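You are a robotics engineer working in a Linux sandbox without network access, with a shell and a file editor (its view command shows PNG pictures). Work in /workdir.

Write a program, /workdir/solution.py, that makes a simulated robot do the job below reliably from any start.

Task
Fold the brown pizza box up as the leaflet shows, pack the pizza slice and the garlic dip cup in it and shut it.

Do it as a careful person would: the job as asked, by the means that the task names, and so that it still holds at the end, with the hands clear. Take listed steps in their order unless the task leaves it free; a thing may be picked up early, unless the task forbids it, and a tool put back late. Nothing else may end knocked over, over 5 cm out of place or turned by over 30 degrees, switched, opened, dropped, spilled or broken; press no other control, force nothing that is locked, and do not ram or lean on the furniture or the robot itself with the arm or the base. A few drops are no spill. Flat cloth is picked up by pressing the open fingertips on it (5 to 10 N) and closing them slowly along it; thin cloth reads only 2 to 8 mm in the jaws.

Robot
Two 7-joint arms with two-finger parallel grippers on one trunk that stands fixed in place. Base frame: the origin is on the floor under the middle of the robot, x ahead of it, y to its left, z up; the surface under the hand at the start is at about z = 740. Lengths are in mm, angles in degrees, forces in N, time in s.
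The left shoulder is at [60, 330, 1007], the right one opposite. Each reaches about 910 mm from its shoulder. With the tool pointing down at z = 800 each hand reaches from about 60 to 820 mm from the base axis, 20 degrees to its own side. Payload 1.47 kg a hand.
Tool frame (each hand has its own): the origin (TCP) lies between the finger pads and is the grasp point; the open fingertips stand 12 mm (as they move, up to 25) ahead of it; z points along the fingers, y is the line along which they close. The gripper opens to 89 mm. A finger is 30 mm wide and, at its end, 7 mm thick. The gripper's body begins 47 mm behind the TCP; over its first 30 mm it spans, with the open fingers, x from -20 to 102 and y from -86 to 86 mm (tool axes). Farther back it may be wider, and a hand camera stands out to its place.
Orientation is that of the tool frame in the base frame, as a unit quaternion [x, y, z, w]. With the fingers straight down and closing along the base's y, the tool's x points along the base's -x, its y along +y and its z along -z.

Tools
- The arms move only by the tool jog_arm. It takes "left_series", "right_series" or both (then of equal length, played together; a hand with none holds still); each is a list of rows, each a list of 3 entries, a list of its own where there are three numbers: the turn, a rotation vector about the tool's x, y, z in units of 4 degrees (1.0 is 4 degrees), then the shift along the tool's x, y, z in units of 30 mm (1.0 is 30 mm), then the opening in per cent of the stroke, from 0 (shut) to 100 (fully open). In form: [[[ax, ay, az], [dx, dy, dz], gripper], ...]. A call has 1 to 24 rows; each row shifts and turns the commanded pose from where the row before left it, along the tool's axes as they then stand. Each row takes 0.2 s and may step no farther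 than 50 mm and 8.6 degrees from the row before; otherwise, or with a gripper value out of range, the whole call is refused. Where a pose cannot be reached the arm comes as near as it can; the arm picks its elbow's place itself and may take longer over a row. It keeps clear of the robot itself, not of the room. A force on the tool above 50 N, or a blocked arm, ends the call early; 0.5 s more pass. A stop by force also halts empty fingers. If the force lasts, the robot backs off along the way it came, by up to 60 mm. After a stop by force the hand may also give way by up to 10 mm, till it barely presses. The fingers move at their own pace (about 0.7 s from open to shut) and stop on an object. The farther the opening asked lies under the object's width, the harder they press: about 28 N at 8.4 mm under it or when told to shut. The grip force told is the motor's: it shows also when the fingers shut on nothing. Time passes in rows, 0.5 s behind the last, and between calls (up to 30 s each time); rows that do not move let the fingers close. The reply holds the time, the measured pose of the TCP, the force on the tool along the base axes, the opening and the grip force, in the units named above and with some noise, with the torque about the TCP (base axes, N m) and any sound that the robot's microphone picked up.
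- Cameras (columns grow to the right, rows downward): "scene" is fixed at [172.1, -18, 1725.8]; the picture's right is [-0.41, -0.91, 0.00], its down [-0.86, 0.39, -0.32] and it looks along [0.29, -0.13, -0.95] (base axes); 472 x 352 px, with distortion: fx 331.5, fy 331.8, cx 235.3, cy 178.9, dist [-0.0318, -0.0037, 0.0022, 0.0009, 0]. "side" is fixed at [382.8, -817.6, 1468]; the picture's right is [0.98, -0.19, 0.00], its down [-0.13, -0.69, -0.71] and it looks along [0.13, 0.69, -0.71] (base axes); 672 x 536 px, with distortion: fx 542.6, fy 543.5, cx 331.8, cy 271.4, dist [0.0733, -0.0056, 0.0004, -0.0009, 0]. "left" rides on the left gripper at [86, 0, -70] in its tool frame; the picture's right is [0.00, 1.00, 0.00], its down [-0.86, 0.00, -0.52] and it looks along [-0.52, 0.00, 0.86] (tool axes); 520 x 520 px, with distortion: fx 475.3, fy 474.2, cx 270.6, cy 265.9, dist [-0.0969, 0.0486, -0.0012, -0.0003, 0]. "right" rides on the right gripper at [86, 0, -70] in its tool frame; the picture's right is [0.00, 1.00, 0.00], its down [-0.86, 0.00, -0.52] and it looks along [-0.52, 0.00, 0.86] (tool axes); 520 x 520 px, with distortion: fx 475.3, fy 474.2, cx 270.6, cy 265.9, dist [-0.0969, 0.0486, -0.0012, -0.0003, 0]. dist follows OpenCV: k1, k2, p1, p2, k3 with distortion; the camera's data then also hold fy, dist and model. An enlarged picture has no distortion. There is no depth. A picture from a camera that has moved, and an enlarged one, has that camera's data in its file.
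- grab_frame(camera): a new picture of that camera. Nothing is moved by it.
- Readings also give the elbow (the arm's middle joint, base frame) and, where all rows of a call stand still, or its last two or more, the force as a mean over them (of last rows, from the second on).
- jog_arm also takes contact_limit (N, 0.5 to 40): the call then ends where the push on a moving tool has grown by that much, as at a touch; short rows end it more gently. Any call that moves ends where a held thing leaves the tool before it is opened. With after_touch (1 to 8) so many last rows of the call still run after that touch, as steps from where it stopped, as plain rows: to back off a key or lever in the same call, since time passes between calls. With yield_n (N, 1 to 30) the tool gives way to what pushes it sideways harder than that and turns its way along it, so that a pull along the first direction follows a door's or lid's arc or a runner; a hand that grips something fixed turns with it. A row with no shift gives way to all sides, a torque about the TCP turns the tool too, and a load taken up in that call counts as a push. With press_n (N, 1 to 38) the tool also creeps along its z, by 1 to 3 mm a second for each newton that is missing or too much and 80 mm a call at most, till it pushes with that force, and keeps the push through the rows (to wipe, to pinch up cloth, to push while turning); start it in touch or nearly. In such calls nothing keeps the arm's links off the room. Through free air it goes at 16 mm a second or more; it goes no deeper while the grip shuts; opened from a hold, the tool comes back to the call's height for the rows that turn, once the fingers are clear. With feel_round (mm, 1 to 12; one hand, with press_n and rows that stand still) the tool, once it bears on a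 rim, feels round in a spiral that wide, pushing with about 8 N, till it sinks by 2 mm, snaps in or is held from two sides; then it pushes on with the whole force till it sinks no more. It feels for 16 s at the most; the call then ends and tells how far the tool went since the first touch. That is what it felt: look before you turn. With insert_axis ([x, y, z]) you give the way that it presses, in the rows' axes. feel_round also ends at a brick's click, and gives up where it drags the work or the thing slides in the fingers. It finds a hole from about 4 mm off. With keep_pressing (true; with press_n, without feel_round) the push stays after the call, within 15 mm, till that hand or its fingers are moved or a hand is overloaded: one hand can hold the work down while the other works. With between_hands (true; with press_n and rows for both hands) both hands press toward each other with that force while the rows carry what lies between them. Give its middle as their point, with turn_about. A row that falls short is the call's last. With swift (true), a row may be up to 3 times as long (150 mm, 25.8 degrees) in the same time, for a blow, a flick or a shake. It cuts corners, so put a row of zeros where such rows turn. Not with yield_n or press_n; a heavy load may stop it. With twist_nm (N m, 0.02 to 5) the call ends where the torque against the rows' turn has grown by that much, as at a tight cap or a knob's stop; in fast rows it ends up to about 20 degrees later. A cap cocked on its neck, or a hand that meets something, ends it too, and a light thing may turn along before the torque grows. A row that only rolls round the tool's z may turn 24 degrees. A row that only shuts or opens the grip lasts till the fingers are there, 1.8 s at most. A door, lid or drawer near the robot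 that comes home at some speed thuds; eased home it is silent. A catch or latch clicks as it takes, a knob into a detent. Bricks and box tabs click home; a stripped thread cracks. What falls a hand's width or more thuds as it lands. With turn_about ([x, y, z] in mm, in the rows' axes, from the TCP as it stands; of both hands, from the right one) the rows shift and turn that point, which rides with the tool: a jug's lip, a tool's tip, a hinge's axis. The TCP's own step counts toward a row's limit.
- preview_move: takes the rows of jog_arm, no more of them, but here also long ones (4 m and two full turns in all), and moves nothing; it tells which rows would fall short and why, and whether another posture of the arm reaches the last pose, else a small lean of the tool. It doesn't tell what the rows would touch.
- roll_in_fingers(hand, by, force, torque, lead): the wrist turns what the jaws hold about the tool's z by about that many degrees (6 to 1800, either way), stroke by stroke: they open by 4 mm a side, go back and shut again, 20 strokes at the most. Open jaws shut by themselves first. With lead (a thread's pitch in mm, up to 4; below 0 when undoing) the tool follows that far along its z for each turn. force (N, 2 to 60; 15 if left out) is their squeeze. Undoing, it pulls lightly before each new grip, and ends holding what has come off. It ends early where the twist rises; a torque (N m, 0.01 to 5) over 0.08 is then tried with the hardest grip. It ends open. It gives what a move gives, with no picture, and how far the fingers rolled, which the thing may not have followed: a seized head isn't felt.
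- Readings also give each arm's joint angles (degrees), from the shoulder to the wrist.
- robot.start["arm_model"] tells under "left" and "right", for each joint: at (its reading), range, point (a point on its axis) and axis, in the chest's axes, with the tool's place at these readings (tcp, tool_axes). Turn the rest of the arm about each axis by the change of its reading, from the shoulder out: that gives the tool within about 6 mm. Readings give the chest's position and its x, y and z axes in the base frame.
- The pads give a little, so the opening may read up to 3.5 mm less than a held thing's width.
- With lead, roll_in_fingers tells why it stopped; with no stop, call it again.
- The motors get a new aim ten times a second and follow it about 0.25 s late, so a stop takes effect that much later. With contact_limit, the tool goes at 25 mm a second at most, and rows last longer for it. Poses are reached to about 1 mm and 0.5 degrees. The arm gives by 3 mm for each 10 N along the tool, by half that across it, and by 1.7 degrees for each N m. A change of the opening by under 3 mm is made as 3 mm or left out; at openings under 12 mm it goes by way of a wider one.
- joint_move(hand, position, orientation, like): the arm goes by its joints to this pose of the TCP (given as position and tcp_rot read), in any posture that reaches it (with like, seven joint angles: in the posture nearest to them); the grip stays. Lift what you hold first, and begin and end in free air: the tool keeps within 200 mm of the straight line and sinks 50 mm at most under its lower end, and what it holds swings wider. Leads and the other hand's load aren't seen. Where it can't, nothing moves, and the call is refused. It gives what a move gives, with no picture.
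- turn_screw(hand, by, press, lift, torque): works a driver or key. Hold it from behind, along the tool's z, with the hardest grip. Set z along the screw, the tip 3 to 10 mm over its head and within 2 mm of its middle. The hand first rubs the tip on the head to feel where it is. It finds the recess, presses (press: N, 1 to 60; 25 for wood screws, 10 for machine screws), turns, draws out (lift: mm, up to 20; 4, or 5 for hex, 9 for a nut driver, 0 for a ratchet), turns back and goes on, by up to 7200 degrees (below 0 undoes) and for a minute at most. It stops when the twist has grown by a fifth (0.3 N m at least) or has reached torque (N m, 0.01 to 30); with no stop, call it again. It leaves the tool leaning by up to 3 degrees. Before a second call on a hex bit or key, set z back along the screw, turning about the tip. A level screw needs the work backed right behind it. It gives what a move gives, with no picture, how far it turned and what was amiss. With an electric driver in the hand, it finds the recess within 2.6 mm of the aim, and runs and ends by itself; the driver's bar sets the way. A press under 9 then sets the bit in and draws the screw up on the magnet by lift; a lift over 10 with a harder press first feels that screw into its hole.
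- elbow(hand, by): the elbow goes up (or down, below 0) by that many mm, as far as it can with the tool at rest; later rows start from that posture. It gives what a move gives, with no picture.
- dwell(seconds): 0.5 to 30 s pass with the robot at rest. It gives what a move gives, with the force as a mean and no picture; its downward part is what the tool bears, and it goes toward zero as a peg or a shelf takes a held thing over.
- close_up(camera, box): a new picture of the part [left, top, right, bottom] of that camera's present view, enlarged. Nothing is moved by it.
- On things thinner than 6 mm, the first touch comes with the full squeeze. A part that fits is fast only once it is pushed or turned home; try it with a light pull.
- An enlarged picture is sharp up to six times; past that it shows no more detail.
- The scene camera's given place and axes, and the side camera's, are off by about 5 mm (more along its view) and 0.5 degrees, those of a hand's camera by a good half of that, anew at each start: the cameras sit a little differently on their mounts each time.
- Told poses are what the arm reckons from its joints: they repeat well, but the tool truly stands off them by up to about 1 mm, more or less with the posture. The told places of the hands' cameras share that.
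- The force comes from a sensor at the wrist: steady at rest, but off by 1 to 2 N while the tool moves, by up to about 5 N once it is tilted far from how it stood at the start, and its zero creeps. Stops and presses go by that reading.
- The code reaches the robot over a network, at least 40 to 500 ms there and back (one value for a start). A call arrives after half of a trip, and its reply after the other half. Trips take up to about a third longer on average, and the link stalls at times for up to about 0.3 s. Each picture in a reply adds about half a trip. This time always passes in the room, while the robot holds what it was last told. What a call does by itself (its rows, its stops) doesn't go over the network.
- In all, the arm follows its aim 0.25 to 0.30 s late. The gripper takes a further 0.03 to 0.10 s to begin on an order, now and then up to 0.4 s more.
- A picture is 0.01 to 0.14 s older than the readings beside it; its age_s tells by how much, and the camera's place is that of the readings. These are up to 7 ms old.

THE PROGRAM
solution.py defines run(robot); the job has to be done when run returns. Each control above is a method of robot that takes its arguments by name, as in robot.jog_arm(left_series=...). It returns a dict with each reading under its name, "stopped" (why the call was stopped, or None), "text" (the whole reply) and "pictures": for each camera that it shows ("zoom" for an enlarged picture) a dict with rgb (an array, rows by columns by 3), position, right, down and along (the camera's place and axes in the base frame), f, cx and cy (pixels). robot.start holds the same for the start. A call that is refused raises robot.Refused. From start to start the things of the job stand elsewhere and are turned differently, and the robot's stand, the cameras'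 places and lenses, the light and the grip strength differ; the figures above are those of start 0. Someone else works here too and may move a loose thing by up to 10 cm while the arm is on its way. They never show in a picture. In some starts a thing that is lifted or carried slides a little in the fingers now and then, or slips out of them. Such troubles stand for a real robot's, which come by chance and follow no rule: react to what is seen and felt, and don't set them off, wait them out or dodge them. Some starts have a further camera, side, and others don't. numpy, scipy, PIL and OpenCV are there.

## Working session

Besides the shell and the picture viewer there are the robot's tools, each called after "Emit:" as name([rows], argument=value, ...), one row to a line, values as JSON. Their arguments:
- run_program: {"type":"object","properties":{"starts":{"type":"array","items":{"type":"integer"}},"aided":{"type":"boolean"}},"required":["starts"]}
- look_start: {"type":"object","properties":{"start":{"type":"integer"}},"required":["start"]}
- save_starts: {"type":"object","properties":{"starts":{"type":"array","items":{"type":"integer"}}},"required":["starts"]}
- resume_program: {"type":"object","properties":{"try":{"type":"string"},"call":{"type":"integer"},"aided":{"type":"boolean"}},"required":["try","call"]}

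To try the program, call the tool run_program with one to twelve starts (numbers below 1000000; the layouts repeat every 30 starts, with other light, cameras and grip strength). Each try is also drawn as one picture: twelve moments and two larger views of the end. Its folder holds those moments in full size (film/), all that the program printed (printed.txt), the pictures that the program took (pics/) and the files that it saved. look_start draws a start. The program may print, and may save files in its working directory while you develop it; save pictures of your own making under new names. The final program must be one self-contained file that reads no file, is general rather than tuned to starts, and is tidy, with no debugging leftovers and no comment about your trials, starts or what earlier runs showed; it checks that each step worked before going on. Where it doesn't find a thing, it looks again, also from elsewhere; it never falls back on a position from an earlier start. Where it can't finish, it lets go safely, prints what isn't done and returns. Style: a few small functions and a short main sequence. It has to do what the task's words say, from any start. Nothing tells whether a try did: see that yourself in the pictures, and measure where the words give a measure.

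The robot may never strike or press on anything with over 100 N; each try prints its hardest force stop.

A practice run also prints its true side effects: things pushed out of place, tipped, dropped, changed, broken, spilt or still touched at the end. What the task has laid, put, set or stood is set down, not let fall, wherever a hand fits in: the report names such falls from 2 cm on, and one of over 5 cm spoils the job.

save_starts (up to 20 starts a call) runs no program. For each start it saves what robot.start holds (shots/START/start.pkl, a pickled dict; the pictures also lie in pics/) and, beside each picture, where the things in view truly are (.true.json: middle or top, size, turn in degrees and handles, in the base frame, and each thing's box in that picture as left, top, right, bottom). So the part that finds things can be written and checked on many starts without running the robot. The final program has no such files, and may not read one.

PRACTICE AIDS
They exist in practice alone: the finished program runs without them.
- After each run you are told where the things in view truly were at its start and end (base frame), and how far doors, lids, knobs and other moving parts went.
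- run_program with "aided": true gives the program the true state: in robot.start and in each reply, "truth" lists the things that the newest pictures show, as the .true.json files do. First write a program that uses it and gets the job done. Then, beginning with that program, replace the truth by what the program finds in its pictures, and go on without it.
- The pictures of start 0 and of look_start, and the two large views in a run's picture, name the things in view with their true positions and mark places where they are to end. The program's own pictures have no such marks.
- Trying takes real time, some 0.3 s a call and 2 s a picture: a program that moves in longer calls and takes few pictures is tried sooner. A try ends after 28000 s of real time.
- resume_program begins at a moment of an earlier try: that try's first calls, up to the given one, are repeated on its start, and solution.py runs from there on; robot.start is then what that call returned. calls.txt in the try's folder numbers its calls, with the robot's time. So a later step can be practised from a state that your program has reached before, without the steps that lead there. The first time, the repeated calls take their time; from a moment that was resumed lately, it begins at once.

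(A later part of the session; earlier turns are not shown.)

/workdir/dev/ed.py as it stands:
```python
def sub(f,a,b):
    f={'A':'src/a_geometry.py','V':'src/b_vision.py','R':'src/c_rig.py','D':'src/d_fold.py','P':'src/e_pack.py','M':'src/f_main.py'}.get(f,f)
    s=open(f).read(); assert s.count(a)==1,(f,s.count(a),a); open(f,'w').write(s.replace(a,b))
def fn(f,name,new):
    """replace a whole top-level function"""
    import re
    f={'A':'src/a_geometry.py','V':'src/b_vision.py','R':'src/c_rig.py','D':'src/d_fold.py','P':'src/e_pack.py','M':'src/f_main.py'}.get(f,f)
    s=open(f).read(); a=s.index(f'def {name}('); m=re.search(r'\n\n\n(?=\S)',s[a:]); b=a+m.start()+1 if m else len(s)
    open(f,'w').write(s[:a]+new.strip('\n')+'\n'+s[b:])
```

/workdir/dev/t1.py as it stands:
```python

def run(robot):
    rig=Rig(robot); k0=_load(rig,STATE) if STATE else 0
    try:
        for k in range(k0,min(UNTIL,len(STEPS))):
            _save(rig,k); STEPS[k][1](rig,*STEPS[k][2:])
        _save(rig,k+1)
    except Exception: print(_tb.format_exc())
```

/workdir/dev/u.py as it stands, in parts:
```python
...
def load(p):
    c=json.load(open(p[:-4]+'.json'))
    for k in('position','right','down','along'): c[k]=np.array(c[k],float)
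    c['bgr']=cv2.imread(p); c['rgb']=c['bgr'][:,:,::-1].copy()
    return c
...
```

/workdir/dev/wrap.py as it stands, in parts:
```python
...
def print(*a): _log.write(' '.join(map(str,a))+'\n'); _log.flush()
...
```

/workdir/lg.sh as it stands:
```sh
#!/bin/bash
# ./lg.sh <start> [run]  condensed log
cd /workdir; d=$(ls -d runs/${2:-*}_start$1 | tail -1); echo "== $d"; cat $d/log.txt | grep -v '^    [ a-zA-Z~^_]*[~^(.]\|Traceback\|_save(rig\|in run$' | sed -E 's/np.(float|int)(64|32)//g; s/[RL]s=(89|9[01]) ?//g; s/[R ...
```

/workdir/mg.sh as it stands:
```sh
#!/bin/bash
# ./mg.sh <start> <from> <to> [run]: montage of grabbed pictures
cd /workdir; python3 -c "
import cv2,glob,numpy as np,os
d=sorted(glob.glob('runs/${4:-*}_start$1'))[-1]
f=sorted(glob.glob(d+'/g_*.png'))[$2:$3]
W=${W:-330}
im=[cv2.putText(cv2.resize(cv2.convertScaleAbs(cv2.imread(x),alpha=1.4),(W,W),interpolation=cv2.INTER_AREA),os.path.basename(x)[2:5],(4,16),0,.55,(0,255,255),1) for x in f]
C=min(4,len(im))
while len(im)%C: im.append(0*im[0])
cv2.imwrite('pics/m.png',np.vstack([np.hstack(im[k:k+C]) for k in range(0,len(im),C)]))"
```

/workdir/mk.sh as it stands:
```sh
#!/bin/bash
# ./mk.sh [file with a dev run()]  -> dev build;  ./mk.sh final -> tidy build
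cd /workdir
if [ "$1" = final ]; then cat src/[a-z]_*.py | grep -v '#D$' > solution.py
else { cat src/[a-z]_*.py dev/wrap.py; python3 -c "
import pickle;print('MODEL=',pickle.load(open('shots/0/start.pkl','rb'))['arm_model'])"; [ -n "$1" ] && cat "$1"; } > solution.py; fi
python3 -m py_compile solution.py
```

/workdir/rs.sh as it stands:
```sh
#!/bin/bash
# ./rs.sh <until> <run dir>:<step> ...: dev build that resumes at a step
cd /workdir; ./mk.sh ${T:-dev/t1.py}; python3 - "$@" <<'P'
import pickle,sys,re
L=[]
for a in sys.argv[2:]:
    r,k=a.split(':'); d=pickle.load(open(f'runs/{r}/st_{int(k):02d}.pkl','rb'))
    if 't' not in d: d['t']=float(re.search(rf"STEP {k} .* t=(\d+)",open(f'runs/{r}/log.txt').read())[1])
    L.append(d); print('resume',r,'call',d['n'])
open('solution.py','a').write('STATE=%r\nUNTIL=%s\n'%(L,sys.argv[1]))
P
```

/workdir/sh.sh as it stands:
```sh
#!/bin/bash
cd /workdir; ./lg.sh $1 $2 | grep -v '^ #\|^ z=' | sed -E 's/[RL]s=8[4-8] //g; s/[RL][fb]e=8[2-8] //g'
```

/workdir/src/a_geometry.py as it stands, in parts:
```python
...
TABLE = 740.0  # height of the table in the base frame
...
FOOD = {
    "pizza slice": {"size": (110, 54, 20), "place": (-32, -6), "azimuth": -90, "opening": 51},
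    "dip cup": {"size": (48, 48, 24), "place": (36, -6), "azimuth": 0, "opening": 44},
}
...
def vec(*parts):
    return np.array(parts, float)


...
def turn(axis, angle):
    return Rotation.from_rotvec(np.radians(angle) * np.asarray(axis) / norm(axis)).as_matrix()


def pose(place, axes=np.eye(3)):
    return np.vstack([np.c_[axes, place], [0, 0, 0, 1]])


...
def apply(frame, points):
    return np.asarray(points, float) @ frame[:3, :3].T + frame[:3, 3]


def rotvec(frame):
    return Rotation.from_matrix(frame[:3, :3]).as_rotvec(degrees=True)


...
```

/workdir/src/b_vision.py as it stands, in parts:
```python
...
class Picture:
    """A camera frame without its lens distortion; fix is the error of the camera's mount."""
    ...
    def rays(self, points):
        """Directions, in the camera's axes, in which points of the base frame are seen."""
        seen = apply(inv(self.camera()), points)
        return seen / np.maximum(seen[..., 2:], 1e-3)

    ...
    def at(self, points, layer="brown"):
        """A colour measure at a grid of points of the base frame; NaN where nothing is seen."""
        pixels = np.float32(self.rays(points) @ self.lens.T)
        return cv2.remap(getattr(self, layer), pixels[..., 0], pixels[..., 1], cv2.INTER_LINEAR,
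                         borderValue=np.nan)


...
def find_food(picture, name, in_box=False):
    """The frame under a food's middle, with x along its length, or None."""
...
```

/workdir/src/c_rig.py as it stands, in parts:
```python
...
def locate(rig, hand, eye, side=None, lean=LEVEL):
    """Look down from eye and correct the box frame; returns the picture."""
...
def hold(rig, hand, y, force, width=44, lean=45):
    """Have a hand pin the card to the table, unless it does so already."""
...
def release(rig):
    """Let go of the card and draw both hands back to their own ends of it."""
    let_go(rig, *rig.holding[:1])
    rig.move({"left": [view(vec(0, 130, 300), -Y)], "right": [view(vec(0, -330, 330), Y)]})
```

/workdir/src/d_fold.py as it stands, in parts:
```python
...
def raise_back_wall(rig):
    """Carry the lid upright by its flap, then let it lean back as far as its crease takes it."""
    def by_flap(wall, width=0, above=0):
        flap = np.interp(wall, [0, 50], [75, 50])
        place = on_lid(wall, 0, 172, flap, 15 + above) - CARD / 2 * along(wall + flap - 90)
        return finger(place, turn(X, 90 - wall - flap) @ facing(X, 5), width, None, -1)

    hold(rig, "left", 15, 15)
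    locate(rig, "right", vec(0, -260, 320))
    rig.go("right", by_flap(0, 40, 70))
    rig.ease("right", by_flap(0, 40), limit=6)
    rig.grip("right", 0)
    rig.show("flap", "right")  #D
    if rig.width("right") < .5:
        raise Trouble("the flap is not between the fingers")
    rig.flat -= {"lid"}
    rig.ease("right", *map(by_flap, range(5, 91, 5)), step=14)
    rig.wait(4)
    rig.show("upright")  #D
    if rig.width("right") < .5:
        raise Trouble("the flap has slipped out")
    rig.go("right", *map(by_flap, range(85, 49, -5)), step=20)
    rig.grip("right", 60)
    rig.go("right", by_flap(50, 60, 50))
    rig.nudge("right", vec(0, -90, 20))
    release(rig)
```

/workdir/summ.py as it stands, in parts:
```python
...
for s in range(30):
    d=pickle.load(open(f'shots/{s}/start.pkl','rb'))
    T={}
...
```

```bash
cd /workdir; ./sh.sh 13 | tail -75; ./sh.sh 2 | head -40;  ./sh.sh 2 | tail -12
```

```text
== runs/057_start13
STEP 9 near back ear #226 t=387 at [451.7 -116.9] -1
hold L p[-3.4 21.1 28.2] F[-1.4 -0.1 33.4] g46.0 | fw=90 wt=82 iw=97 
locate 42 #236 t=404 box[0.1 0.6] yaw0.4 | fw=90 wt=82 iw=97 
ear R p[-78.2 -82.2 53.2] e[0.2 0.3 0.8] F[0.5 -0.1 0.1] g19.5 | fw=90 wt=82 iw=97 Rbe=151 
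locate 43 #242 t=420 box[-0.4 1.4] yaw0.5 | fw=90 wt=82 iw=97 
STEP 10 far back ear #242 t=420 at [452.3 -117.4] -0
locate 42 #244 t=421 box[0.3 1.4] yaw0.4 | fw=90 wt=82 iw=97 
ear R p[78.9 -82.9 52.4] e[0.5 -0.5 -0.] F[-0.3 -0.7 0.] g18.9 | fw=90 wt=82 iw=97 Lbe=151
locate 42 #250 t=438 box[0.3 1.3] yaw0.4 | fw=90 wt=82 iw=97 
STEP 11 near wing #250 t=438 at [451.7 -117.3] -0
hold L p[-3.9 -171.6 29.3] F[-1.3 0.6 32.3] g36.8 | fw=90 wt=82 iw=97 
locate 28 #263 t=460 box[1.2 -1.] yaw0.2 | fw=90 wt=82 iw=97 
 standing 48
 lift z0=0.5 at=-3.1 F0=[0.1 -0.3 0.] F=[-12.5 -0.8 1.6]
released #274 t=476 box[1.2 0.] yaw0.2 | fw=90 wt=82 iw=97 Rw=11
edge R p[-73.8 -236.9 23.7] F[-0.3 -0.5 0.2] g88.8 | fw=90 wt=82 iw=97 Rw=11
hook R p[-51.2 -236.7 50.2] e[-2.7 0.2 -0.9] F[-6.8 0.1 3.8] g89.2 | fw=90 wt=82 iw=97 Rw=67
 141 R p[-13.5 -237.5 43.4] e[-0.3 -0.3 0.1] F[-1.9 1.1 4.4] g88.8 | fw=90 wt=82 iw=97 Rw=135
 147 R p[-11.4 -237.4 41.3] e[-0.3 -0.2 0.6] F[-1.5 0.8 4.8] g88.8 | fw=90 wt=82 iw=97 Rw=141
 153 R p[-9.2 -237.5 38.5] e[0.1 -0.3 0.6] F[-1.2 1.4 4.6] g88.8 | fw=90 wt=82 iw=97 Rw=148
 159 R p[-7.1 -237.4 35.4] e[0.7 -0.2 0.6] F[-0.6 0.9 4.6] g88.8 | fw=90 wt=82 iw=97 Rw=155
 165 R p[-6.2 -237.7 32.7] e[0.5 -0.5 1.] F[-0.4 0.1 4.3] g88.8 | fw=90 wt=82 iw=97 Rw=161
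bent R p[-6.2 -237.7 32.6] e[0.5 -0.5 0.9] F[-0.4 -0. 3.9] g88.8 | fw=90 wt=82 iw=97 Rw=161
locate 28 #287 t=499 box[-0.9 0.6] yaw-0.2 | fw=90 wt=82 iw=97 Rw=95
 standing 96
STEP 12 far wing #287 t=499 at [451.9 -116.6] 0
locate 28 #289 t=500 box[-0.3 0.1] yaw-0.3 | fw=90 wt=82 iw=97 Rw=95
 standing 48
 lift z0=1.6 at=-1.9 F0=[-0.1 -0.2 0.1] F=[11.9 -0.3 4.5]
released #301 t=516 box[-0.3 -0.9] yaw-1.3 | fw=90 wt=82 iw=97 Rw=95 Lw=14
edge R p[73. -237. 24.1] F[0.5 -0.1 0.4] g88.8 | fw=90 wt=82 iw=97 Rw=95 Lw=15
hook R p[49.4 -236.9 51.9] e[1.7 0. 0.4] F[4.8 1.4 -0.7] g88.8 | fw=90 wt=82 iw=97 Rw=95 Lw=69
 141 R p[14.6 -237.6 45.8] e[1.3 -0.4 2.5] F[3. 0.9 4.2] g88.8 | fw=90 wt=82 iw=97 Rw=95 Lw=130
 147 R p[12. -237.7 42.8] e[0.8 -0.4 2.1] F[1.4 0.3 5.4] g88.8 | fw=90 wt=82 iw=97 Rw=95 Lw=137
 153 R p[10.6 -237.7 40.5] e[1.2 -0.5 2.6] F[1.2 0.3 5.5] g88.8 | fw=90 wt=82 iw=97 Rw=95 Lw=143
 159 R p[8.3 -237.6 37.] e[0.4 -0.4 2.2] F[1.1 0.4 4.7] g88.8 | fw=90 wt=82 iw=97 Rw=95 Lw=152
 165 R p[7.1 -237.7 33.8] e[0.4 -0.5 2.1] F[0.3 0.6 5.] g88.8 | fw=90 wt=82 iw=97 Rw=95 Lw=158
bent R p[7. -237.8 33.6] e[0.3 -0.6 1.9] F[0.3 0.7 4.6] g88.8 | fw=90 wt=82 iw=97 Rw=95 Lw=159
locate 28 #314 t=539 box[2.9 0.3] yaw-0.6 | fw=90 wt=82 iw=97 Rw=95 Lw=93
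 standing 94
STEP 13 lid flap #314 t=539 at [449.1 -117.2] -0
locate 28 #316 t=540 box[2.2 -0.1] yaw-0.5 | fw=90 wt=82 iw=97 Rw=95 Lw=93
 standing 30
 lift z0=-0.3 at=-1.2 F0=[0. -0.4 -0.1] F=[-0.3 -12.4 4.9]
released #326 t=557 box[2.2 -0.1] yaw-0.5 | fw=90 wt=82 iw=97 Rw=95 Lw=93 fl=14
edge R p[-19.8 -307. 20.5] F[0.5 -1.1 0.4] g88.8 | fw=90 wt=82 iw=97 Rw=95 Lw=93 fl=15
hook R p[-19.4 -282. 47.8] e[0.4 -0.9 -0.8] F[0.6 -3.9 0.6] g88.8 | fw=90 wt=82 iw=97 Rw=95 Lw=93 fl=71
 115 R p[-23.8 -283.8 59.3] e[0.5 -0.6 -1.3] F[-0.7 -3. 0.7] g30.9 | fw=90 wt=82 iw=97 Rw=95 Lw=93 fl=116
 115 R p[-23.8 -283.7 59.3] e[0.5 -0.5 -1.3] F[-0.7 -3.1 0.7] g30.9 | fw=90 wt=82 iw=97 Rw=95 Lw=93 fl=116
 115 R p[-23.8 -283.7 59.3] e[0.5 -0.5 -1.3] F[-0.4 -3. 0.5] g30.9 | fw=90 wt=82 iw=97 Rw=95 Lw=93 fl=116
 115 R p[-23.8 -283.7 59.3] e[0.5 -0.5 -1.3] F[-0.6 -3.3 0.3] g30.9 | fw=90 wt=82 iw=97 Rw=95 Lw=93 fl=116
 115 R p[-23.8 -283.7 59.3] e[0.5 -0.5 -1.3] F[-0.4 -3.2 -0.1] g30.9 | fw=90 wt=82 iw=97 Rw=95 Lw=93 fl=116
bent R p[-23.8 -283.7 59.4] e[0.5 -0.5 -1.2] F[0. -3. -0.1] g30.9 | fw=90 wt=82 iw=97 Rw=95 Lw=93 fl=116
MISSED 3 #339 t=580 box[2.2 0.9] yaw-0.5 | fw=90 wt=82 iw=97 Rw=95 Lw=93 fl=68
 standing 69
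STEP 14 back wall #339 t=580 at [449.8 -116.8] -1
hold L p[-0.4 21.2 29.4] F[-1.3 0.7 14.8] g44.7 | fw=90 wt=82 iw=97 Lw=93 fl=68
MISSED 6 #350 t=599 box[1.2 -0.1] yaw-0.5 | fw=90 wt=82 iw=97 Rw=95 Lw=93 fl=68
MISSED 6 #352 t=600 box[1.2 -0.1] yaw-0.5 | fw=90 wt=82 iw=97 Rw=95 fl=68
 line 832, in raise_back_wall
 line 487, in locate
<run_path>.Trouble: the box is not where it was

== runs/058_start2
STEP 7 inner wall #165 t=303 at [463.6 -213.1] -1
locate 20 #167 t=304 box[1.5 0.2] yaw0.3 | Ls=82 fw=42 wt=48 
56 70 L p[-4.8 133.3 85.8] e[1.3 0.1 1.1] F[-0.1 0.5 0.3] g42.0 | Ls=82 fw=58 wt=65 iw=1 
63 94 L p[-5. 114.6 75.8] e[1.1 -0.1 1.7] F[0.4 1. 1.6] g42.0 | Ls=82 fw=65 wt=83 iw=3 
75 83 L p[-5.3 103.8 79.4] e[0.8 0.2 1.1] F[1. 1.1 0.7] g39.6 | Ls=82 fw=74 wt=76 iw=3 
87 72 L p[-5.1 94.3 81.] e[1. 0.7 2.] F[-0.3 2.3 0.7] g39.6 | Ls=82 Lfe=95 fw=85 wt=66 iw=2 
87 90 L p[-4.6 87.4 75.8] e[1.5 -0.2 2.4] F[1. 0.6 3.] g39.6 | Lfe=99 fw=87 wt=78 iw=5 
87 105 L p[-5.4 82.5 69.5] e[0.7 -0.3 1.7] F[0.4 0.3 2.9] g39.1 | Lfe=97 fw=88 wt=91 iw=6 
87 120 L p[-4.8 77.8 63.] e[1.3 -0.5 4.] F[-1.2 0.8 5.7] g40.1 | Lfe=94 fw=89 wt=98 iw=14 
88 132 L p[-5. 75.4 57.9] e[1.2 -0.5 5.3] F[-0.2 1.7 7.4] g38.4 | Ls=92 fw=89 wt=98 iw=26 
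88 145 L p[-5. 75.3 49.7] e[1.2 -1.6 3.3] F[0.6 -1. 4.1] g37.7 | Ls=92 fw=90 wt=98 iw=40 
89 158 L p[-5.5 77. 44.8] e[0.8 -1.8 4.3] F[0.3 -1.4 5.] g33.1 | Ls=92 fw=90 wt=98 iw=53 
w29 L p[-5.7 79.2 42.6] F[-0.6 -0.6 2.8] g30.7 | fw=89 wt=97 iw=61 
w25 L p[-5.8 79.5 43.1] e[-0.1 -1.7 0.1] F[1.5 -3.3 -0.3] g28.8 | fw=90 wt=92 iw=67 
w21 L p[-5.9 80.6 44.] e[-0.2 -1.8 0.7] F[1. -3.9 0.7] g25.7 | fw=90 wt=82 iw=82 
w17 L p[-5.8 82.6 44.6] e[-0.1 -1.3 1.] F[-0.1 -2.1 2.6] g21.1 | fw=90 wt=73 iw=97 
w13 L p[-5.9 85.6 45.4] e[-0.2 -0.5 1.3] F[0. -2.3 2.8] g15.6 | fw=90 wt=69 iw=109 
w9 L p[-5.9 86.1 45.2] e[-0.2 -2.7 0.6] F[1.2 -4.9 1.2] g14.4 | fw=90 wt=70 iw=110 
open L p[-5.8 86.2 45.5] e[-0.1 -2.6 0.9] F[0.4 0.1 0.4] g34.8 | fw=90 wt=78 iw=100 
 >> heard: click, click
top L p[-3.1 88.9 78.3] F[0.2 -0.3 0.2] g0.0 | fw=90 wt=81 iw=98 
STEP 8 make room for the lid #189 t=340 at [463.5 -215.2] -0
survey 143 #201 t=359 box[-0.9 -0.3] yaw0.3 | 
place ((43.75), (450), (-120), 0, (44.0))
locate 93 #203 t=364 box[-1. -0.] yaw0.2 | fw=90 wt=81 iw=98 
press L p[0.6 43.8 29.5] F[-3.1 3.3 9.4] g50.9 R p[-0.1 -193.5 29.8] F[-1.2 0.3 9.3] g50.4 | fw=90 wt=81 iw=98 
slid L p[-20.1 163.7 30.3] F[0.4 -3.6 8.9] g50.4 R p[-17.1 -72.3 29.4] F[1.3 -3.9 9.4] g50.9 | fw=89 wt=82 iw=97 bw=-1 lid=1 Rw=1
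slid #218 t=393 box[3.6 -7.2] yaw0.8 | fw=89 wt=82 iw=97 Rw=1
survey 86 #226 t=405 box[-0.3 0.3] yaw0.5 | 
place ((43.75), (450), (-120), 0, (44.0))
locate 92 #228 t=410 box[-0.3 0.3] yaw0.3 | wt=82 iw=97 Rw=1
press L p[-0.2 42.6 29.6] F[-2.3 2.6 9.6] g50.9 R p[0. -193.4 29.8] F[-1.6 0.2 10.1] g50.4 | fw=89 wt=82 iw=97 Rw=1
slid L p[2.3 17.4 29.8] F[0. 4.2 8.4] g50.9 R p[-0.7 -218.9 29.9] F[1.6 2.1 8.9] g49.9 | fw=89 wt=82 iw=97 Rw=1
slid #243 t=435 box[1.7 5.2] yaw-0.0 | fw=89 wt=82 iw=97 Rw=1
survey 84 #251 t=447 box[-0.5 1.1] yaw0.0 | 
place ((43.75), (450), (-120), 0, (44.0))
STEP 9 near back ear #251 t=447 at [452.5 -122.1] -0
hold L p[0.7 22.9 28.9] F[-0.4 -1. 33.9] g46.1 | fw=89 wt=82 iw=97 
locate 41 #261 t=466 box[-0.7 1.5] yaw-0.1 | fw=89 wt=82 iw=97 Rw=1
 115 R p[-24.4 -284.4 60.4] e[-0. -1.1 -0.2] F[0.3 -2.1 3.] g30.7 | fw=90 wt=83 iw=96 Rw=92 Lw=92 fl=115
bent R p[-24.5 -284.3 60.5] e[-0.1 -1. -0.1] F[2. -2.7 0.9] g30.7 | fw=89 wt=83 iw=96 Rw=92 Lw=92 fl=115
MISSED 3 #363 t=649 box[0.7 0.1] yaw-0.6 | fw=89 wt=83 iw=96 Rw=92 Lw=92 fl=68
 standing 67
STEP 14 back wall #363 t=649 at [452.3 -122.1] 1
hold L p[0.4 22.1 29.8] F[-0.6 1. 14.9] g44.4 | fw=89 wt=83 iw=96 fl=68
MISSED 6 #374 t=668 box[0.7 0.1] yaw-0.6 | fw=89 wt=83 iw=96 Lw=92 fl=68
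MISSED 6 #376 t=670 box[0.7 0.1] yaw-0.6 | fw=89 wt=83 iw=96 fl=68
 line 832, in raise_back_wall
 line 487, in locate
<run_path>.Trouble: the box is not where it was
```

```bash
cd /workdir; W=400 ./mg.sh 13 -6 99 057
```

```text
(no output)
```

View /workdir/pics/m.png

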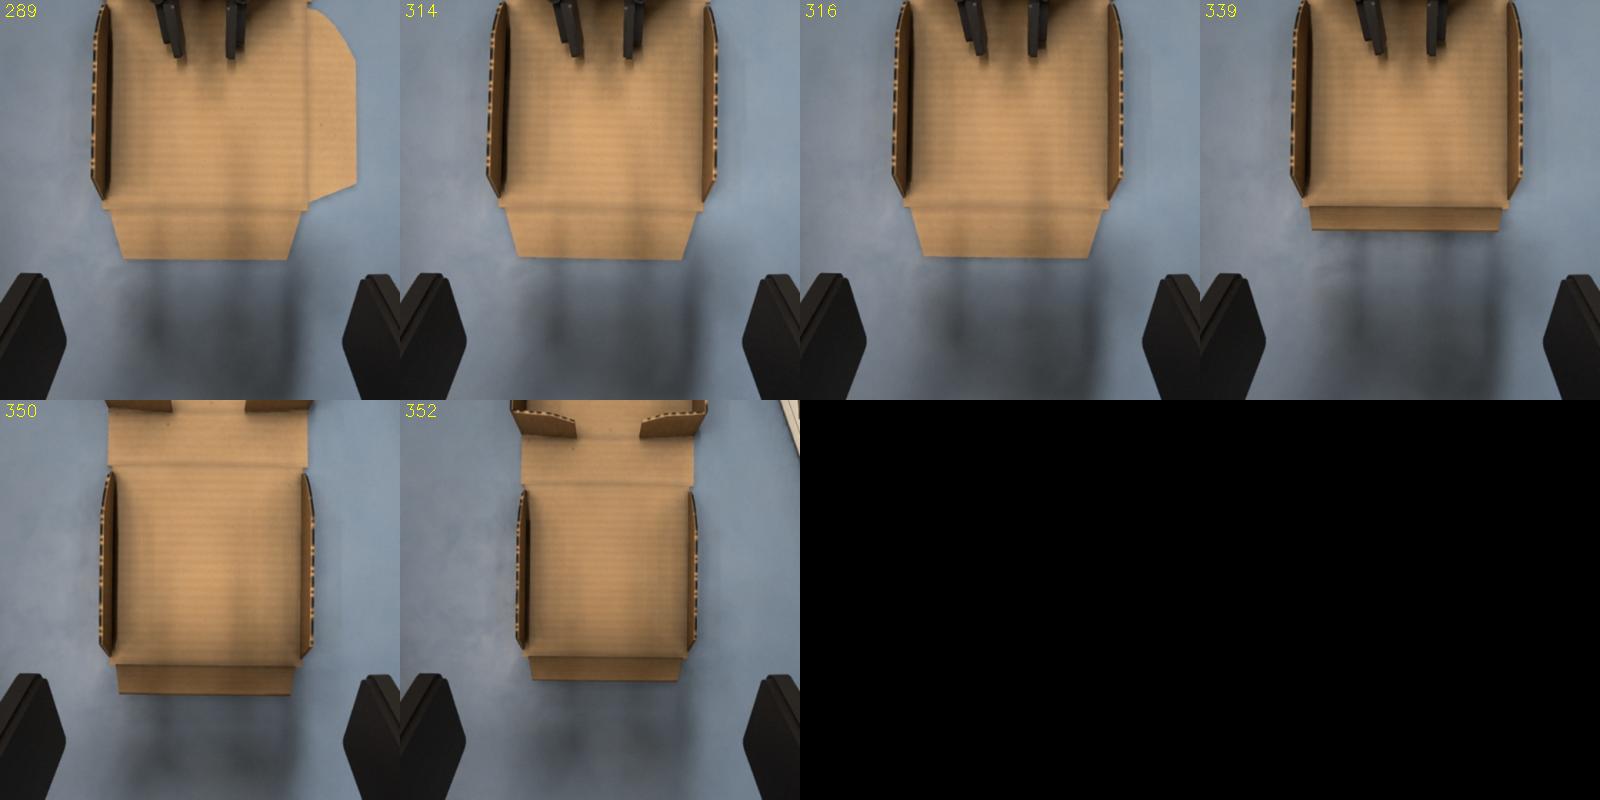

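```bash
cd /workdir; python3 - <<'E'
import sys; sys.path.insert(0,'dev')
from ed import *
sub('D','''    hold(rig, "left", 15, 15)
    locate(rig, "right", vec(0, -260, 320))
''','''    release(rig)
    locate(rig, "left", vec(0, 20, 300))
    hold(rig, "left", 15, 15)
''')
E
./rs.sh 99 057_start13:14 058_start2:14
```

```text
resume 057_start13 call 339
resume 058_start2 call 363
```

Emit:
resume_program(try="057_start13", call=339, aided=true)

```text
start 13: the program ran to its end; ended at 652 s after 34 calls; force stops 0; side effects: none; picture: runs/059_start13/film.png
truly, at the start (base frame, mm): brown pizza box middle [369.0, -182.0, 741.0], turned -178.0 degrees; pizza slice middle [493.0, 158.0, 750.0], turned 92.0 degrees; brown pizza box inside top [369.0, -183.0, 743.0], turned -178.0 degrees; garlic dip cup middle [434.0, 63.0, 752.0], turned -105.0 degrees; pizza box leaflet middle [728.0, -173.0, 873.0], turned -72.0 degrees; brown pizza box left back ear middle [484.0, -293.0, 741.0], turned to 0.0 degrees (shut 90.0, open 0.0); brown pizza box inner wall middle [363.0, -12.0, 741.0], turned to 0.0 degrees (shut 90.0, open 0.0); brown pizza box wall top middle [364.0, -39.0, 741.0], turned to -0.0 degrees (shut 90.0, open 0.0); brown pizza box left front ear middle [475.0, -60.0, 741.0], turned to -0.0 degrees (shut 90.0, open 0.0); brown pizza box left side middle [480.0, -178.0, 741.0], turned to 0.0 degrees (shut 90.0, open 0.0); brown pizza box left lid wing middle [478.0, -407.0, 741.0], turned to 0.0 degrees (shut 90.0, open 0.0); brown pizza box front wall middle [365.0, -66.0, 741.0], turned to -0.0 degrees (shut 90.0, open 0.0); brown pizza box back wall middle [373.0, -297.0, 741.0], turned to -0.0 degrees (shut 90.0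, open 0.0); brown pizza box lid middle [377.0, -408.0, 741.0], turned to 0.0 degrees (shut 90.0, open 0.0); brown pizza box right front ear middle [254.0, -68.0, 741.0], turned to -0.0 degrees (shut 90.0, open 0.0); brown pizza box lid flap middle [381.0, -514.0, 741.0], turned to 0.0 degrees (shut 90.0, open 0.0)
truly, at the end (base frame, mm): brown pizza box middle [452.0, -118.0, 741.0], turned 179.0 degrees; pizza slice middle [493.0, 158.0, 750.0], turned 92.0 degrees; brown pizza box inside top [452.0, -120.0, 743.0], turned 179.0 degrees; garlic dip cup middle [434.0, 63.0, 752.0], turned -105.0 degrees; brown pizza box lid flap middle [446.0, -394.0, 883.0], turned to 55.5 degrees (shut 90.0, open 0.0); brown pizza box lid middle [448.0, -322.0, 816.0], turned to -0.5 degrees (shut 90.0, open 0.0); brown pizza box left lid wing middle [529.0, -316.0, 834.0], turned to 93.1 degrees (shut 90.0, open 0.0); brown pizza box right lid wing middle [367.0, -312.0, 833.0], turned to 94.7 degrees (shut 90.0, open 0.0); brown pizza box back wall middle [450.0, -230.0, 755.0], turned to 34.0 degrees (shut 90.0, open 0.0); brown pizza box left back ear middle [510.0, -210.0, 766.0], turned to 86.0 degrees (shut 90.0, open 0.0); brown pizza box right back ear middle [391.0, -207.0, 765.0], turned to 86.7 degrees (shut 90.0, open 0.0); brown pizza box right side middle [366.0, -116.0, 766.0], turned to 90.9 degrees (shut 90.0, open 0.0); brown pizza box left side middle [539.0, -120.0, 766.0], turned to 89.1 degrees (shut 90.0, open 0.0); pizza box leaflet middle [728.0, -173.0, 873.0], turned -72.0 degrees
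truly, parts that move: brown pizza box left back ear turns from 90 (shut) to 0 (open) degrees: 0 at the start, -11.9 to 150.8 on the way, 86 at the end; brown pizza box inner wall turns from 90 (shut) to 0 (open) degrees: 0 at the start, 0 to 97.4 on the way, 97.3 at the end; brown pizza box wall top turns from 90 (shut) to 0 (open) degrees: -0 at the start, -0 to 81.8 on the way, 81.8 at the end; brown pizza box left front ear turns from 90 (shut) to 0 (open) degrees: -0 at the start, -0 to 89.6 on the way, 89.6 at the end; brown pizza box left side turns from 90 (shut) to 0 (open) degrees: 0 at the start, 0 to 89.4 on the way, 89.1 at the end; brown pizza box left lid wing turns from 90 (shut) to 0 (open) degrees: 0 at the start, 0 to 158.9 on the way, 93.1 at the end; brown pizza box front wall turns from 90 (shut) to 0 (open) degrees: -0 at the start, -0 to 89.5 on the way, 89.5 at the end; brown pizza box back wall turns from 90 (shut) to 0 (open) degrees: -0 at the start, -1.1 to 83.9 on the way, 34 at the end
```

```bash
cd /workdir; ./sh.sh 13 | sed -E 's/fw=(89|90) wt=8[0-9] iw=9[0-9]//'
```

```text
== runs/059_start13
STEP 14 back wall #339 t=580 at [449.8 -116.8] -1
locate 60 #345 t=589 box[0.7 0.2] yaw-0.1 |  Rw=95 Lw=93 fl=68
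hold L p[-1.1 20.8 29.3] F[-1.7 0.1 15.2] g44.7 |  Rw=95 Lw=93 fl=68
flap R p[13.1 -323.4 40.4] e[0.3 -1. 0.3] F[0.8 -3.6 0.] g3.1 |  Rw=95 Lw=93 fl=75
upright L p[-2.8 20.2 29.1] e[-1.7 -0.6 -0.2] F[-3.8 -0.1 15.7] g43.3 R p[13.9 -60.4 247.3] e[1. 0.1 -0.5] F[2.6 -1.2 -2.6] g3.1 |  bw=84 lid=8 Rw=95 Lw=93 fl=48
STEP 15 pack the slice #365 t=645 at [450.2 -117.1] -1
locate 56 #367 t=646 box[1.3 0.5] yaw0.1 |  bw=34 Rw=95 Lw=93 fl=56
 blob pizza slice [502. 158.] [0.3 -19.4] 0.906297236601699
 blob pizza slice [621. -63.] [-14.2 -13.5] 0.6392346787404749
 blob pizza slice [691. -78.] [-23.1 -14.6] 0.7374841591175035
 blob pizza slice [783. -102.] [-14.8 3.3] 0.7676669168031524
 line 910, in pack
 spot, low = pick(rig, name)
 line 875, in pick
 spot, size = seek(rig, name), FOOD[name]["size"]
 line 866, in seek
 line 450, in go_high
 orientation=Rotation.from_matrix(frame[:3, :3]).as_quat().tolist())
 line 324, in call
 reply = getattr(self.robot, control)(**arguments)
 line 67, in call
 line 53, in _answer
Refused: it found no way there; nothing moved
```

```bash
cd /workdir; W=450 ./mg.sh 13 -3 99 059
```

```text
(no output)
```

View /workdir/pics/m.png

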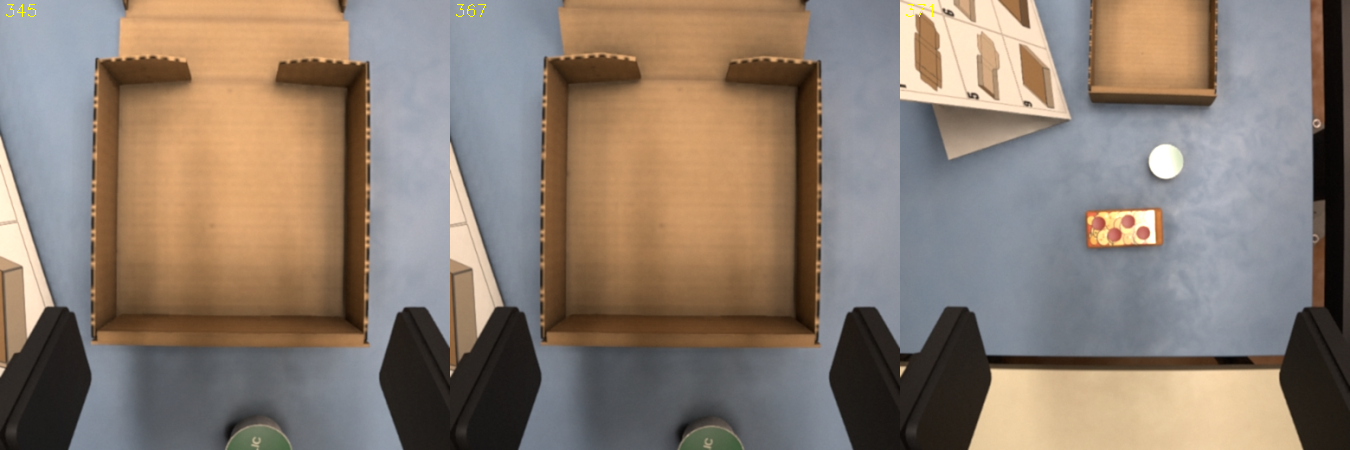

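```bash
cd /workdir; python3 - <<'E'
import json,glob,numpy as np
for s in range(30):
    T={}
    for f in glob.glob(f'shots/{s}/**/*.true.json',recursive=True):
        d=json.load(open(f)); d=d['things'] if isinstance(d,dict) else d
        for t in d: T[t['name']]=t
    o=f'{s:2d} '
    for n in ('brown pizza box','pizza slice','garlic dip cup','pizza box leaflet'):
        t=T.get(n); o+=(f"{t['centre'][0]:4.0f},{t['centre'][1]:5.0f},{t['yaw']:5.0f} | " if t else '      -         | ')
    print(o,[n for n in T if 'pizza' not in n and 'garlic' not in n])
E
ls runs | wc -l; ls runs/*/g_*.pkl | wc -l; ls dev
```

```text
 0  490, -152,  144 |  671,   59,  -93 |  447,  171, -176 |       -         |  []
 1  450, -114,  177 |  629,   47,   40 |  530,  166,  -55 |       -         |  []
 2  523, -254,  180 |  547,  105, -133 |  598,   -4, -122 |       -         |  []
 3  522, -240, -168 |  549,  148,  -11 |  389,    4,  -54 |       -         |  []
 4  471, -180,  167 |  548,  257,   53 |  502,   82,  -70 |       -         |  []
 5  492, -248,  173 |  702,   68,   36 |  407,   78,  -64 |  864, -288,  -94 |  []
 6  478,  -62,  173 |  576,  300,  146 |  412,  248, -114 |       -         |  []
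 7  405,   31, -154 |  632,  328, -101 |  461,  267,  -85 |  741,  -91,  -74 |  []
 8  514,  -96, -165 |  538,  156,  108 |  488,  259,  175 |       -         |  []
 9  532,  -98,  156 |  679,  131, -132 |  510,  240,   73 |       -         |  []
10  619,  -76, -172 |  577,  204,    7 |  476,  120,  -98 |       -         |  []
11  503, -161,  167 |  543,  119,  180 |  413,  119,  175 |       -         |  []
12  456, -120,  170 |  573,  193,  -77 |  404,  149,  108 |       -         |  []
13  369, -182, -178 |  493,  158,   92 |  434,   63, -105 |  728, -173,  -72 |  []
14  474,   -7, -165 |  651,  331,   -4 |  382,  245,  -46 |       -         |  []
15  414, -158, -177 |  549,  188,   13 |  412,  173, -103 |  711, -216,  -77 |  []
16  379, -266, -158 |  502,   76,  127 |  334,   21,  114 |       -         |  []
17  489, -157, -169 |  537,  212, -137 |  374,  197,   44 |  788, -136,  -89 |  []
18  516, -165,  144 |  494,  156,  133 |  467,  281,   90 |       -         |  []
19  484,  -18, -179 |  528,  315,   83 |  536,  229,  -94 |       -         |  []
20  449, -111,  161 |  546,  120,  -83 |  363,  241, -120 |       -         |  []
21  356, -142, -165 |  467,  212,   87 |  337,  178,   39 |       -         |  []
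22  515,  -68,  170 |  648,  172,   39 |  421,  157,  -80 |       -         |  []
23  433, -188,  176 |  540,   57, -127 |  441,  182,  101 |       -         |  []
24  457,  -84,  170 |  422,  181,  168 |  628,  233, -139 |  761, -124,  -75 |  []
25  447, -214,  155 |  594,  136,  146 |  419,   87,    2 |  754, -290, -104 |  []
26  388, -192, -173 |  365,  185,  151 |  536,  110,  152 |       -         |  []
27  457,   50,  155 |  727,  180,  -34 |  488,  358,   52 |       -         |  []
28  488,   40,  175 |  776,   80,  -74 |  593,  333, -110 |       -         |  []
29  534, -169, -161 |  541,  122,  -45 |  679,   32,  -27 |       -         |  []
73
484
col.py
e1.py
e2.py
e3.py
e4.py
e5.py
e6.py
e7.py
ed.py
fitc.py
go.py
kin.py
lay.py
lib.py
lib_v1.py
mock.py
mock2.py
mont.py
r2.py
reach.py
steps.py
steps_v1.py
t1.py
t2.py
u.py
v2.py
vt1.py
vt2.py
wrap.py
```

```bash
cd /workdir; sed -n 1,200p dev/kin.py | head -60; cat dev/mock2.py | head -70
```

```text
import pickle,numpy as np
from scipy.spatial.transform import Rotation as Rot
from scipy.optimize import least_squares
np.set_printoptions(precision=1,suppress=True,linewidth=200)
_m=pickle.load(open('/workdir/shots/0/start.pkl','rb'))['arm_model']
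def rod(a,t):
    K=np.array([[0,-a[2],a[1]],[a[2],0,-a[0]],[-a[1],a[0],0]]); return np.eye(3)+np.sin(t)*K+(1-np.cos(t))*K@K
class Kin:
    def __init__(s,h):
        m=_m[h]; s.h=h; s.at=np.array(m['at']); s.rng=np.array(m['range']); s.pt=np.array(m['point'])+[0,0,1007]; s.ax=np.array(m['axis']); s.ax/=np.linalg.norm(s.ax,axis=1)[:,None]
        s.T0=np.eye(4); s.T0[:3,3]=np.array(m['tcp'])+[0,0,1007]; s.T0[:3,:3]=Rot.from_matrix(np.array(m['tool_axes']).T).as_matrix()
    def fk(s,q,full=False):
        R=np.eye(3);p=np.zeros(3);P=[];Ax=[]
        for i in range(7):
            P.append(R@s.pt[i]+p);Ax.append(R@s.ax[i])
            r=rod(s.ax[i],np.radians(q[i]-s.at[i])); p=R@(s.pt[i]-r@s.pt[i])+p; R=R@r
        T=np.eye(4);T[:3,:3]=R@s.T0[:3,:3];T[:3,3]=R@s.T0[:3,3]+p
        return (T,np.array(P),np.array(Ax)) if full else T
    def ik(s,T,q0,n=60,margin=2):
        q=np.array(q0,float)
        for _ in range(n):
            F,P,Ax=s.fk(q,True); e=np.r_[T[:3,3]-F[:3,3],200*Rot.from_matrix(T[:3,:3]@F[:3,:3].T).as_rotvec()]
            if np.linalg.norm(e)<0.2: break
            J=np.vstack([np.cross(Ax,F[:3,3]-P).T,200*Ax.T]); free=np.ones(7)
            for _ in range(3):
                Jf=J*free; d=np.degrees(Jf.T@np.linalg.solve(Jf@Jf.T+100*np.eye(6),e)); d*=min(1,15/max(abs(d).max(),1e-9))
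                bad=((q+d<s.rng[:,0]+margin)|(q+d>s.rng[:,1]-margin))&(free>0)
                if not bad.any(): break
                free[bad]=0
            q=np.clip(q+d,s.rng[:,0]+margin,s.rng[:,1]-margin)
        return q,np.linalg.norm(e)
    def solve(s,T,tries=12,seed=0):
        rng=np.random.default_rng(seed); out=[]
        for k in range(tries):
            q0=np.array([50,0,0,110,0,60,0.])+rng.normal(size=7)*[30,20,30,15,50,30,90]
            q,e=s.ik(T,np.clip(q0,s.rng[:,0]+5,s.rng[:,1]-5))
            if e<1: out.append(q)
        return out
K={h:Kin(h) for h in('left','right')}
"""dry run of the new program: kinematics only, vision and touch faked"""
import sys;sys.path.insert(0,'/workdir/dev')
from mock import *
os.makedirs('/tmp/mock',exist_ok=True); os.chdir('/tmp/mock')
def dry(n,place=None,entry='run'):
    g={}; exec(compile(open('/workdir/solution.py').read(),'solution','exec'),g); m=Mock(n); b=[t for t in m.truth if t['name']=='brown pizza box'][0]
    T0=g['on_table'](*b['centre'][:2],b['yaw']-180) if place is None else g['on_table'](*place[:3]); st={'box':None,'k':0}
    def find_box(brown,flat):
        return T0 if st['box'] is None else st['rig'].box
    def best_place(brown,box,flat):
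        st['box']=1
        if place is not None: return box if 'slots' in flat or len(place)<4 else g['on_table'](place[0],place[3],place[2])
        return g['on_table'](450,-115,0)
    def standing(*a): st['k']+=1; return 90 if st['k']%2==0 else 30
    def find_food(p,name,inside=False):
        t=[t for t in m.truth if t["name"].endswith(name)][0]; return g["on_table"](*t["centre"][:2],t["yaw"]+90)
    class Pic:
        def at(s,p,*a): return np.zeros(np.shape(p)[:-1])
    R=g['Rig']; mv=R.move
    def move(s,ways,**k):
        st['rig']=s
        try: r=mv(s,ways,**k)
        except g['Trouble'] as e: r=False
        s.heard='click click'
        return r or k.get('contact_limit') in(2,3,8)
    R.move=move; R.picture=lambda s,h:(s.call('dwell',seconds=0),Pic())[1]; w=R.width; R.width=lambda s,h:max(w(s,h),3)
    g.update(find_box=find_box,best_place=best_place,standing=standing,table_map=lambda *p:None,find_food=find_food,fit_box=lambda p,box,*a,**k:(box,999))
    g.update(st.get('extra',{})); 
    if 'MOCK' in g: g['MOCK'](g,m)
    g[entry](m); g['_log'].flush(); L=open('log.txt').read()
    if 'Traceback' in L: print(L[L.index('Traceback'):][:900])
    return m
if __name__=='__main__':
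    for a in sys.argv[1:]:
        p=eval(a); m=dry(p) if isinstance(p,int) else dry(1,p)
        print(a,'calls',m.n,'time',round(m.t),'close',clearance(m) if not os.environ.get('FAST') else '','short',m.short)
```

```bash
cd /workdir; cat > dev/ft.py <<'E'
"""offline test of find_food on start pictures and grabbed pictures"""
import sys,glob,pickle,json,os
g={}; exec(''.join(l for f in sorted(glob.glob('/workdir/src/[a-z]_*.py')) for l in open(f) if not l.rstrip().endswith('#D')),g); globals().update(g)
np.set_printoptions(precision=1,suppress=True,linewidth=200)
def cases():
    for s in sorted(map(int,os.listdir('shots'))):
        st=pickle.load(open(f'shots/{s}/start.pkl','rb'))
        for cam in('left','scene'):
            f=glob.glob(f'shots/{s}/**/*{cam}*.true.json',recursive=True)
            if not f or cam=='scene': continue
            t=json.load(open(f[0])); t=t['things'] if isinstance(t,dict) else t
            yield f's{s}',st['pictures'][cam],np.zeros(6),t,None
    for f in sorted(glob.glob('runs/*/g_*.pkl')):
        d=pickle.load(open(f,'rb'))
        if 'fix' not in d or not any(x['name'] in('pizza slice','garlic dip cup') for x in d['truth']): continue
        p=dict(d['pic'],rgb=cv2.imread(f[:-3]+'png')[:,:,::-1]); yield f[5:-4],p,d['fix'][d['cam']],d['truth'],d['box']
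crops=[];ok=0;n=0
for tag,p,fix,t,box in cases():
    if tag[0]!='s' and tag[:3]<(sys.argv[1] if len(sys.argv)>1 else '0'): continue
    P=None
    for name,full in(('pizza slice','pizza slice'),('dip cup','garlic dip cup')):
        x=[k for k in t if k['name']==full]
        if not x: continue
        x=x[0]; P=P or Picture(p,fix); L,W,H=FOOD[name]['size']
        c=apply(pose(x['centre'],turn(Z,x['yaw']+90)),[[a*(L/2+4),b*(W/2+4),H/2] for a in(-1,0,1) for b in(-1,0,1)])
        if np.isnan(P.at(c[None])).any(): continue
        inb=x['centre'][2]>TABLE+H/2+1.5
        r=find_food(P,name,inb); n+=1
        e=None if r is None else np.r_[r[:2,3]-x['centre'][:2],((rotvec(r)[2]-x['yaw'])%180-90)*(L>W)]
        if e is not None and abs(e).max()<7: ok+=1; continue
        print(tag,name,e)
        u=(P.rays(np.array(x['centre'],float))@P.lens.T)[:2]; crops.append(cv2.putText(cv2.getRectSubPix(np.ascontiguousarray(p['rgb'][:,:,::-1]),(200,200),tuple(u)),tag[:11],(2,12),0,.4,(0,255,255)))
print(ok,'of',n)
if crops:
    crops=crops[:24]
    while len(crops)%6: crops.append(0*crops[0])
    cv2.imwrite('pics/m.png',np.vstack([np.hstack(crops[k:k+6]) for k in range(0,len(crops),6)]))
E
python3 dev/ft.py
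```

```text
s0 pizza slice [-10.1   0.8  -0.2]
s3 pizza slice [-11.1   1.   -0. ]
s6 pizza slice [-9.6 -3.4  0.3]
s10 pizza slice [-10.   -0.2   0.1]
s14 pizza slice [-7.7 -0.4  0.2]
s17 pizza slice [-7.7 -0.8 -0.5]
s22 pizza slice [ 216.5 -180.2   32.6]
s24 pizza slice None
s24 dip cup [-7.7 -6.6  0. ]
s29 pizza slice [-7.7 -0.1  0.5]
s29 dip cup [-9.1 -0.4 -0. ]
039_start10/g_007 dip cup None
039_start10/g_026 dip cup None
039_start10/g_045 dip cup None
039_start13/g_007 pizza slice None
039_start13/g_027 pizza slice None
039_start18/g_007 pizza slice None
039_start18/g_026 pizza slice None
039_start18/g_045 pizza slice None
039_start8/g_007 pizza slice None
039_start8/g_026 pizza slice None
039_start8/g_045 pizza slice None
040_start1/g_007 pizza slice [-388.3  197.1  -40. ]
040_start1/g_007 dip cup [-287.6   10.9    0. ]Traceback (most recent call last):
  File "/workdir/dev/ft.py", line 18, in <module>
    for tag,p,fix,t,box in cases():
                           ~~~~~^^
  File "/workdir/dev/ft.py", line 16, in cases
    p=dict(d['pic'],rgb=cv2.imread(f[:-3]+'png')[:,:,::-1]); yield f[5:-4],p,d['fix'][d['cam']],d['truth'],d['box']
                                                                             ~~~~~~~~^^^^^^^^^^
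KeyError: 'side'
```

```bash
cd /workdir; sed -i "s/if 'fix' not in d or/if 'fix' not in d or d['cam'] not in HANDS or/" dev/ft.py; python3 dev/ft.py 043 | tail -40
```

```text
s0 pizza slice [-10.1   0.8  -0.2]
s3 pizza slice [-11.1   1.   -0. ]
s6 pizza slice [-9.6 -3.4  0.3]
s10 pizza slice [-10.   -0.2   0.1]
s14 pizza slice [-7.7 -0.4  0.2]
s17 pizza slice [-7.7 -0.8 -0.5]
s22 pizza slice [ 216.5 -180.2   32.6]
s24 pizza slice None
s24 dip cup [-7.7 -6.6  0. ]
s29 pizza slice [-7.7 -0.1  0.5]
s29 dip cup [-9.1 -0.4 -0. ]
055_start10/g_007 dip cup None
055_start10/g_033 dip cup None
055_start10/g_058 dip cup None
055_start13/g_007 pizza slice None
055_start13/g_007 dip cup [-47.1 425.6   0. ]
055_start13/g_032 pizza slice None
055_start13/g_032 dip cup [-46.6 423.8   0. ]
055_start21/g_007 pizza slice None
055_start21/g_033 pizza slice None
055_start21/g_058 pizza slice None
055_start21/g_083 pizza slice None
056_start13/g_200 pizza slice None
056_start13/g_225 pizza slice None
059_start13/g_371 pizza slice None
57 of 82
```

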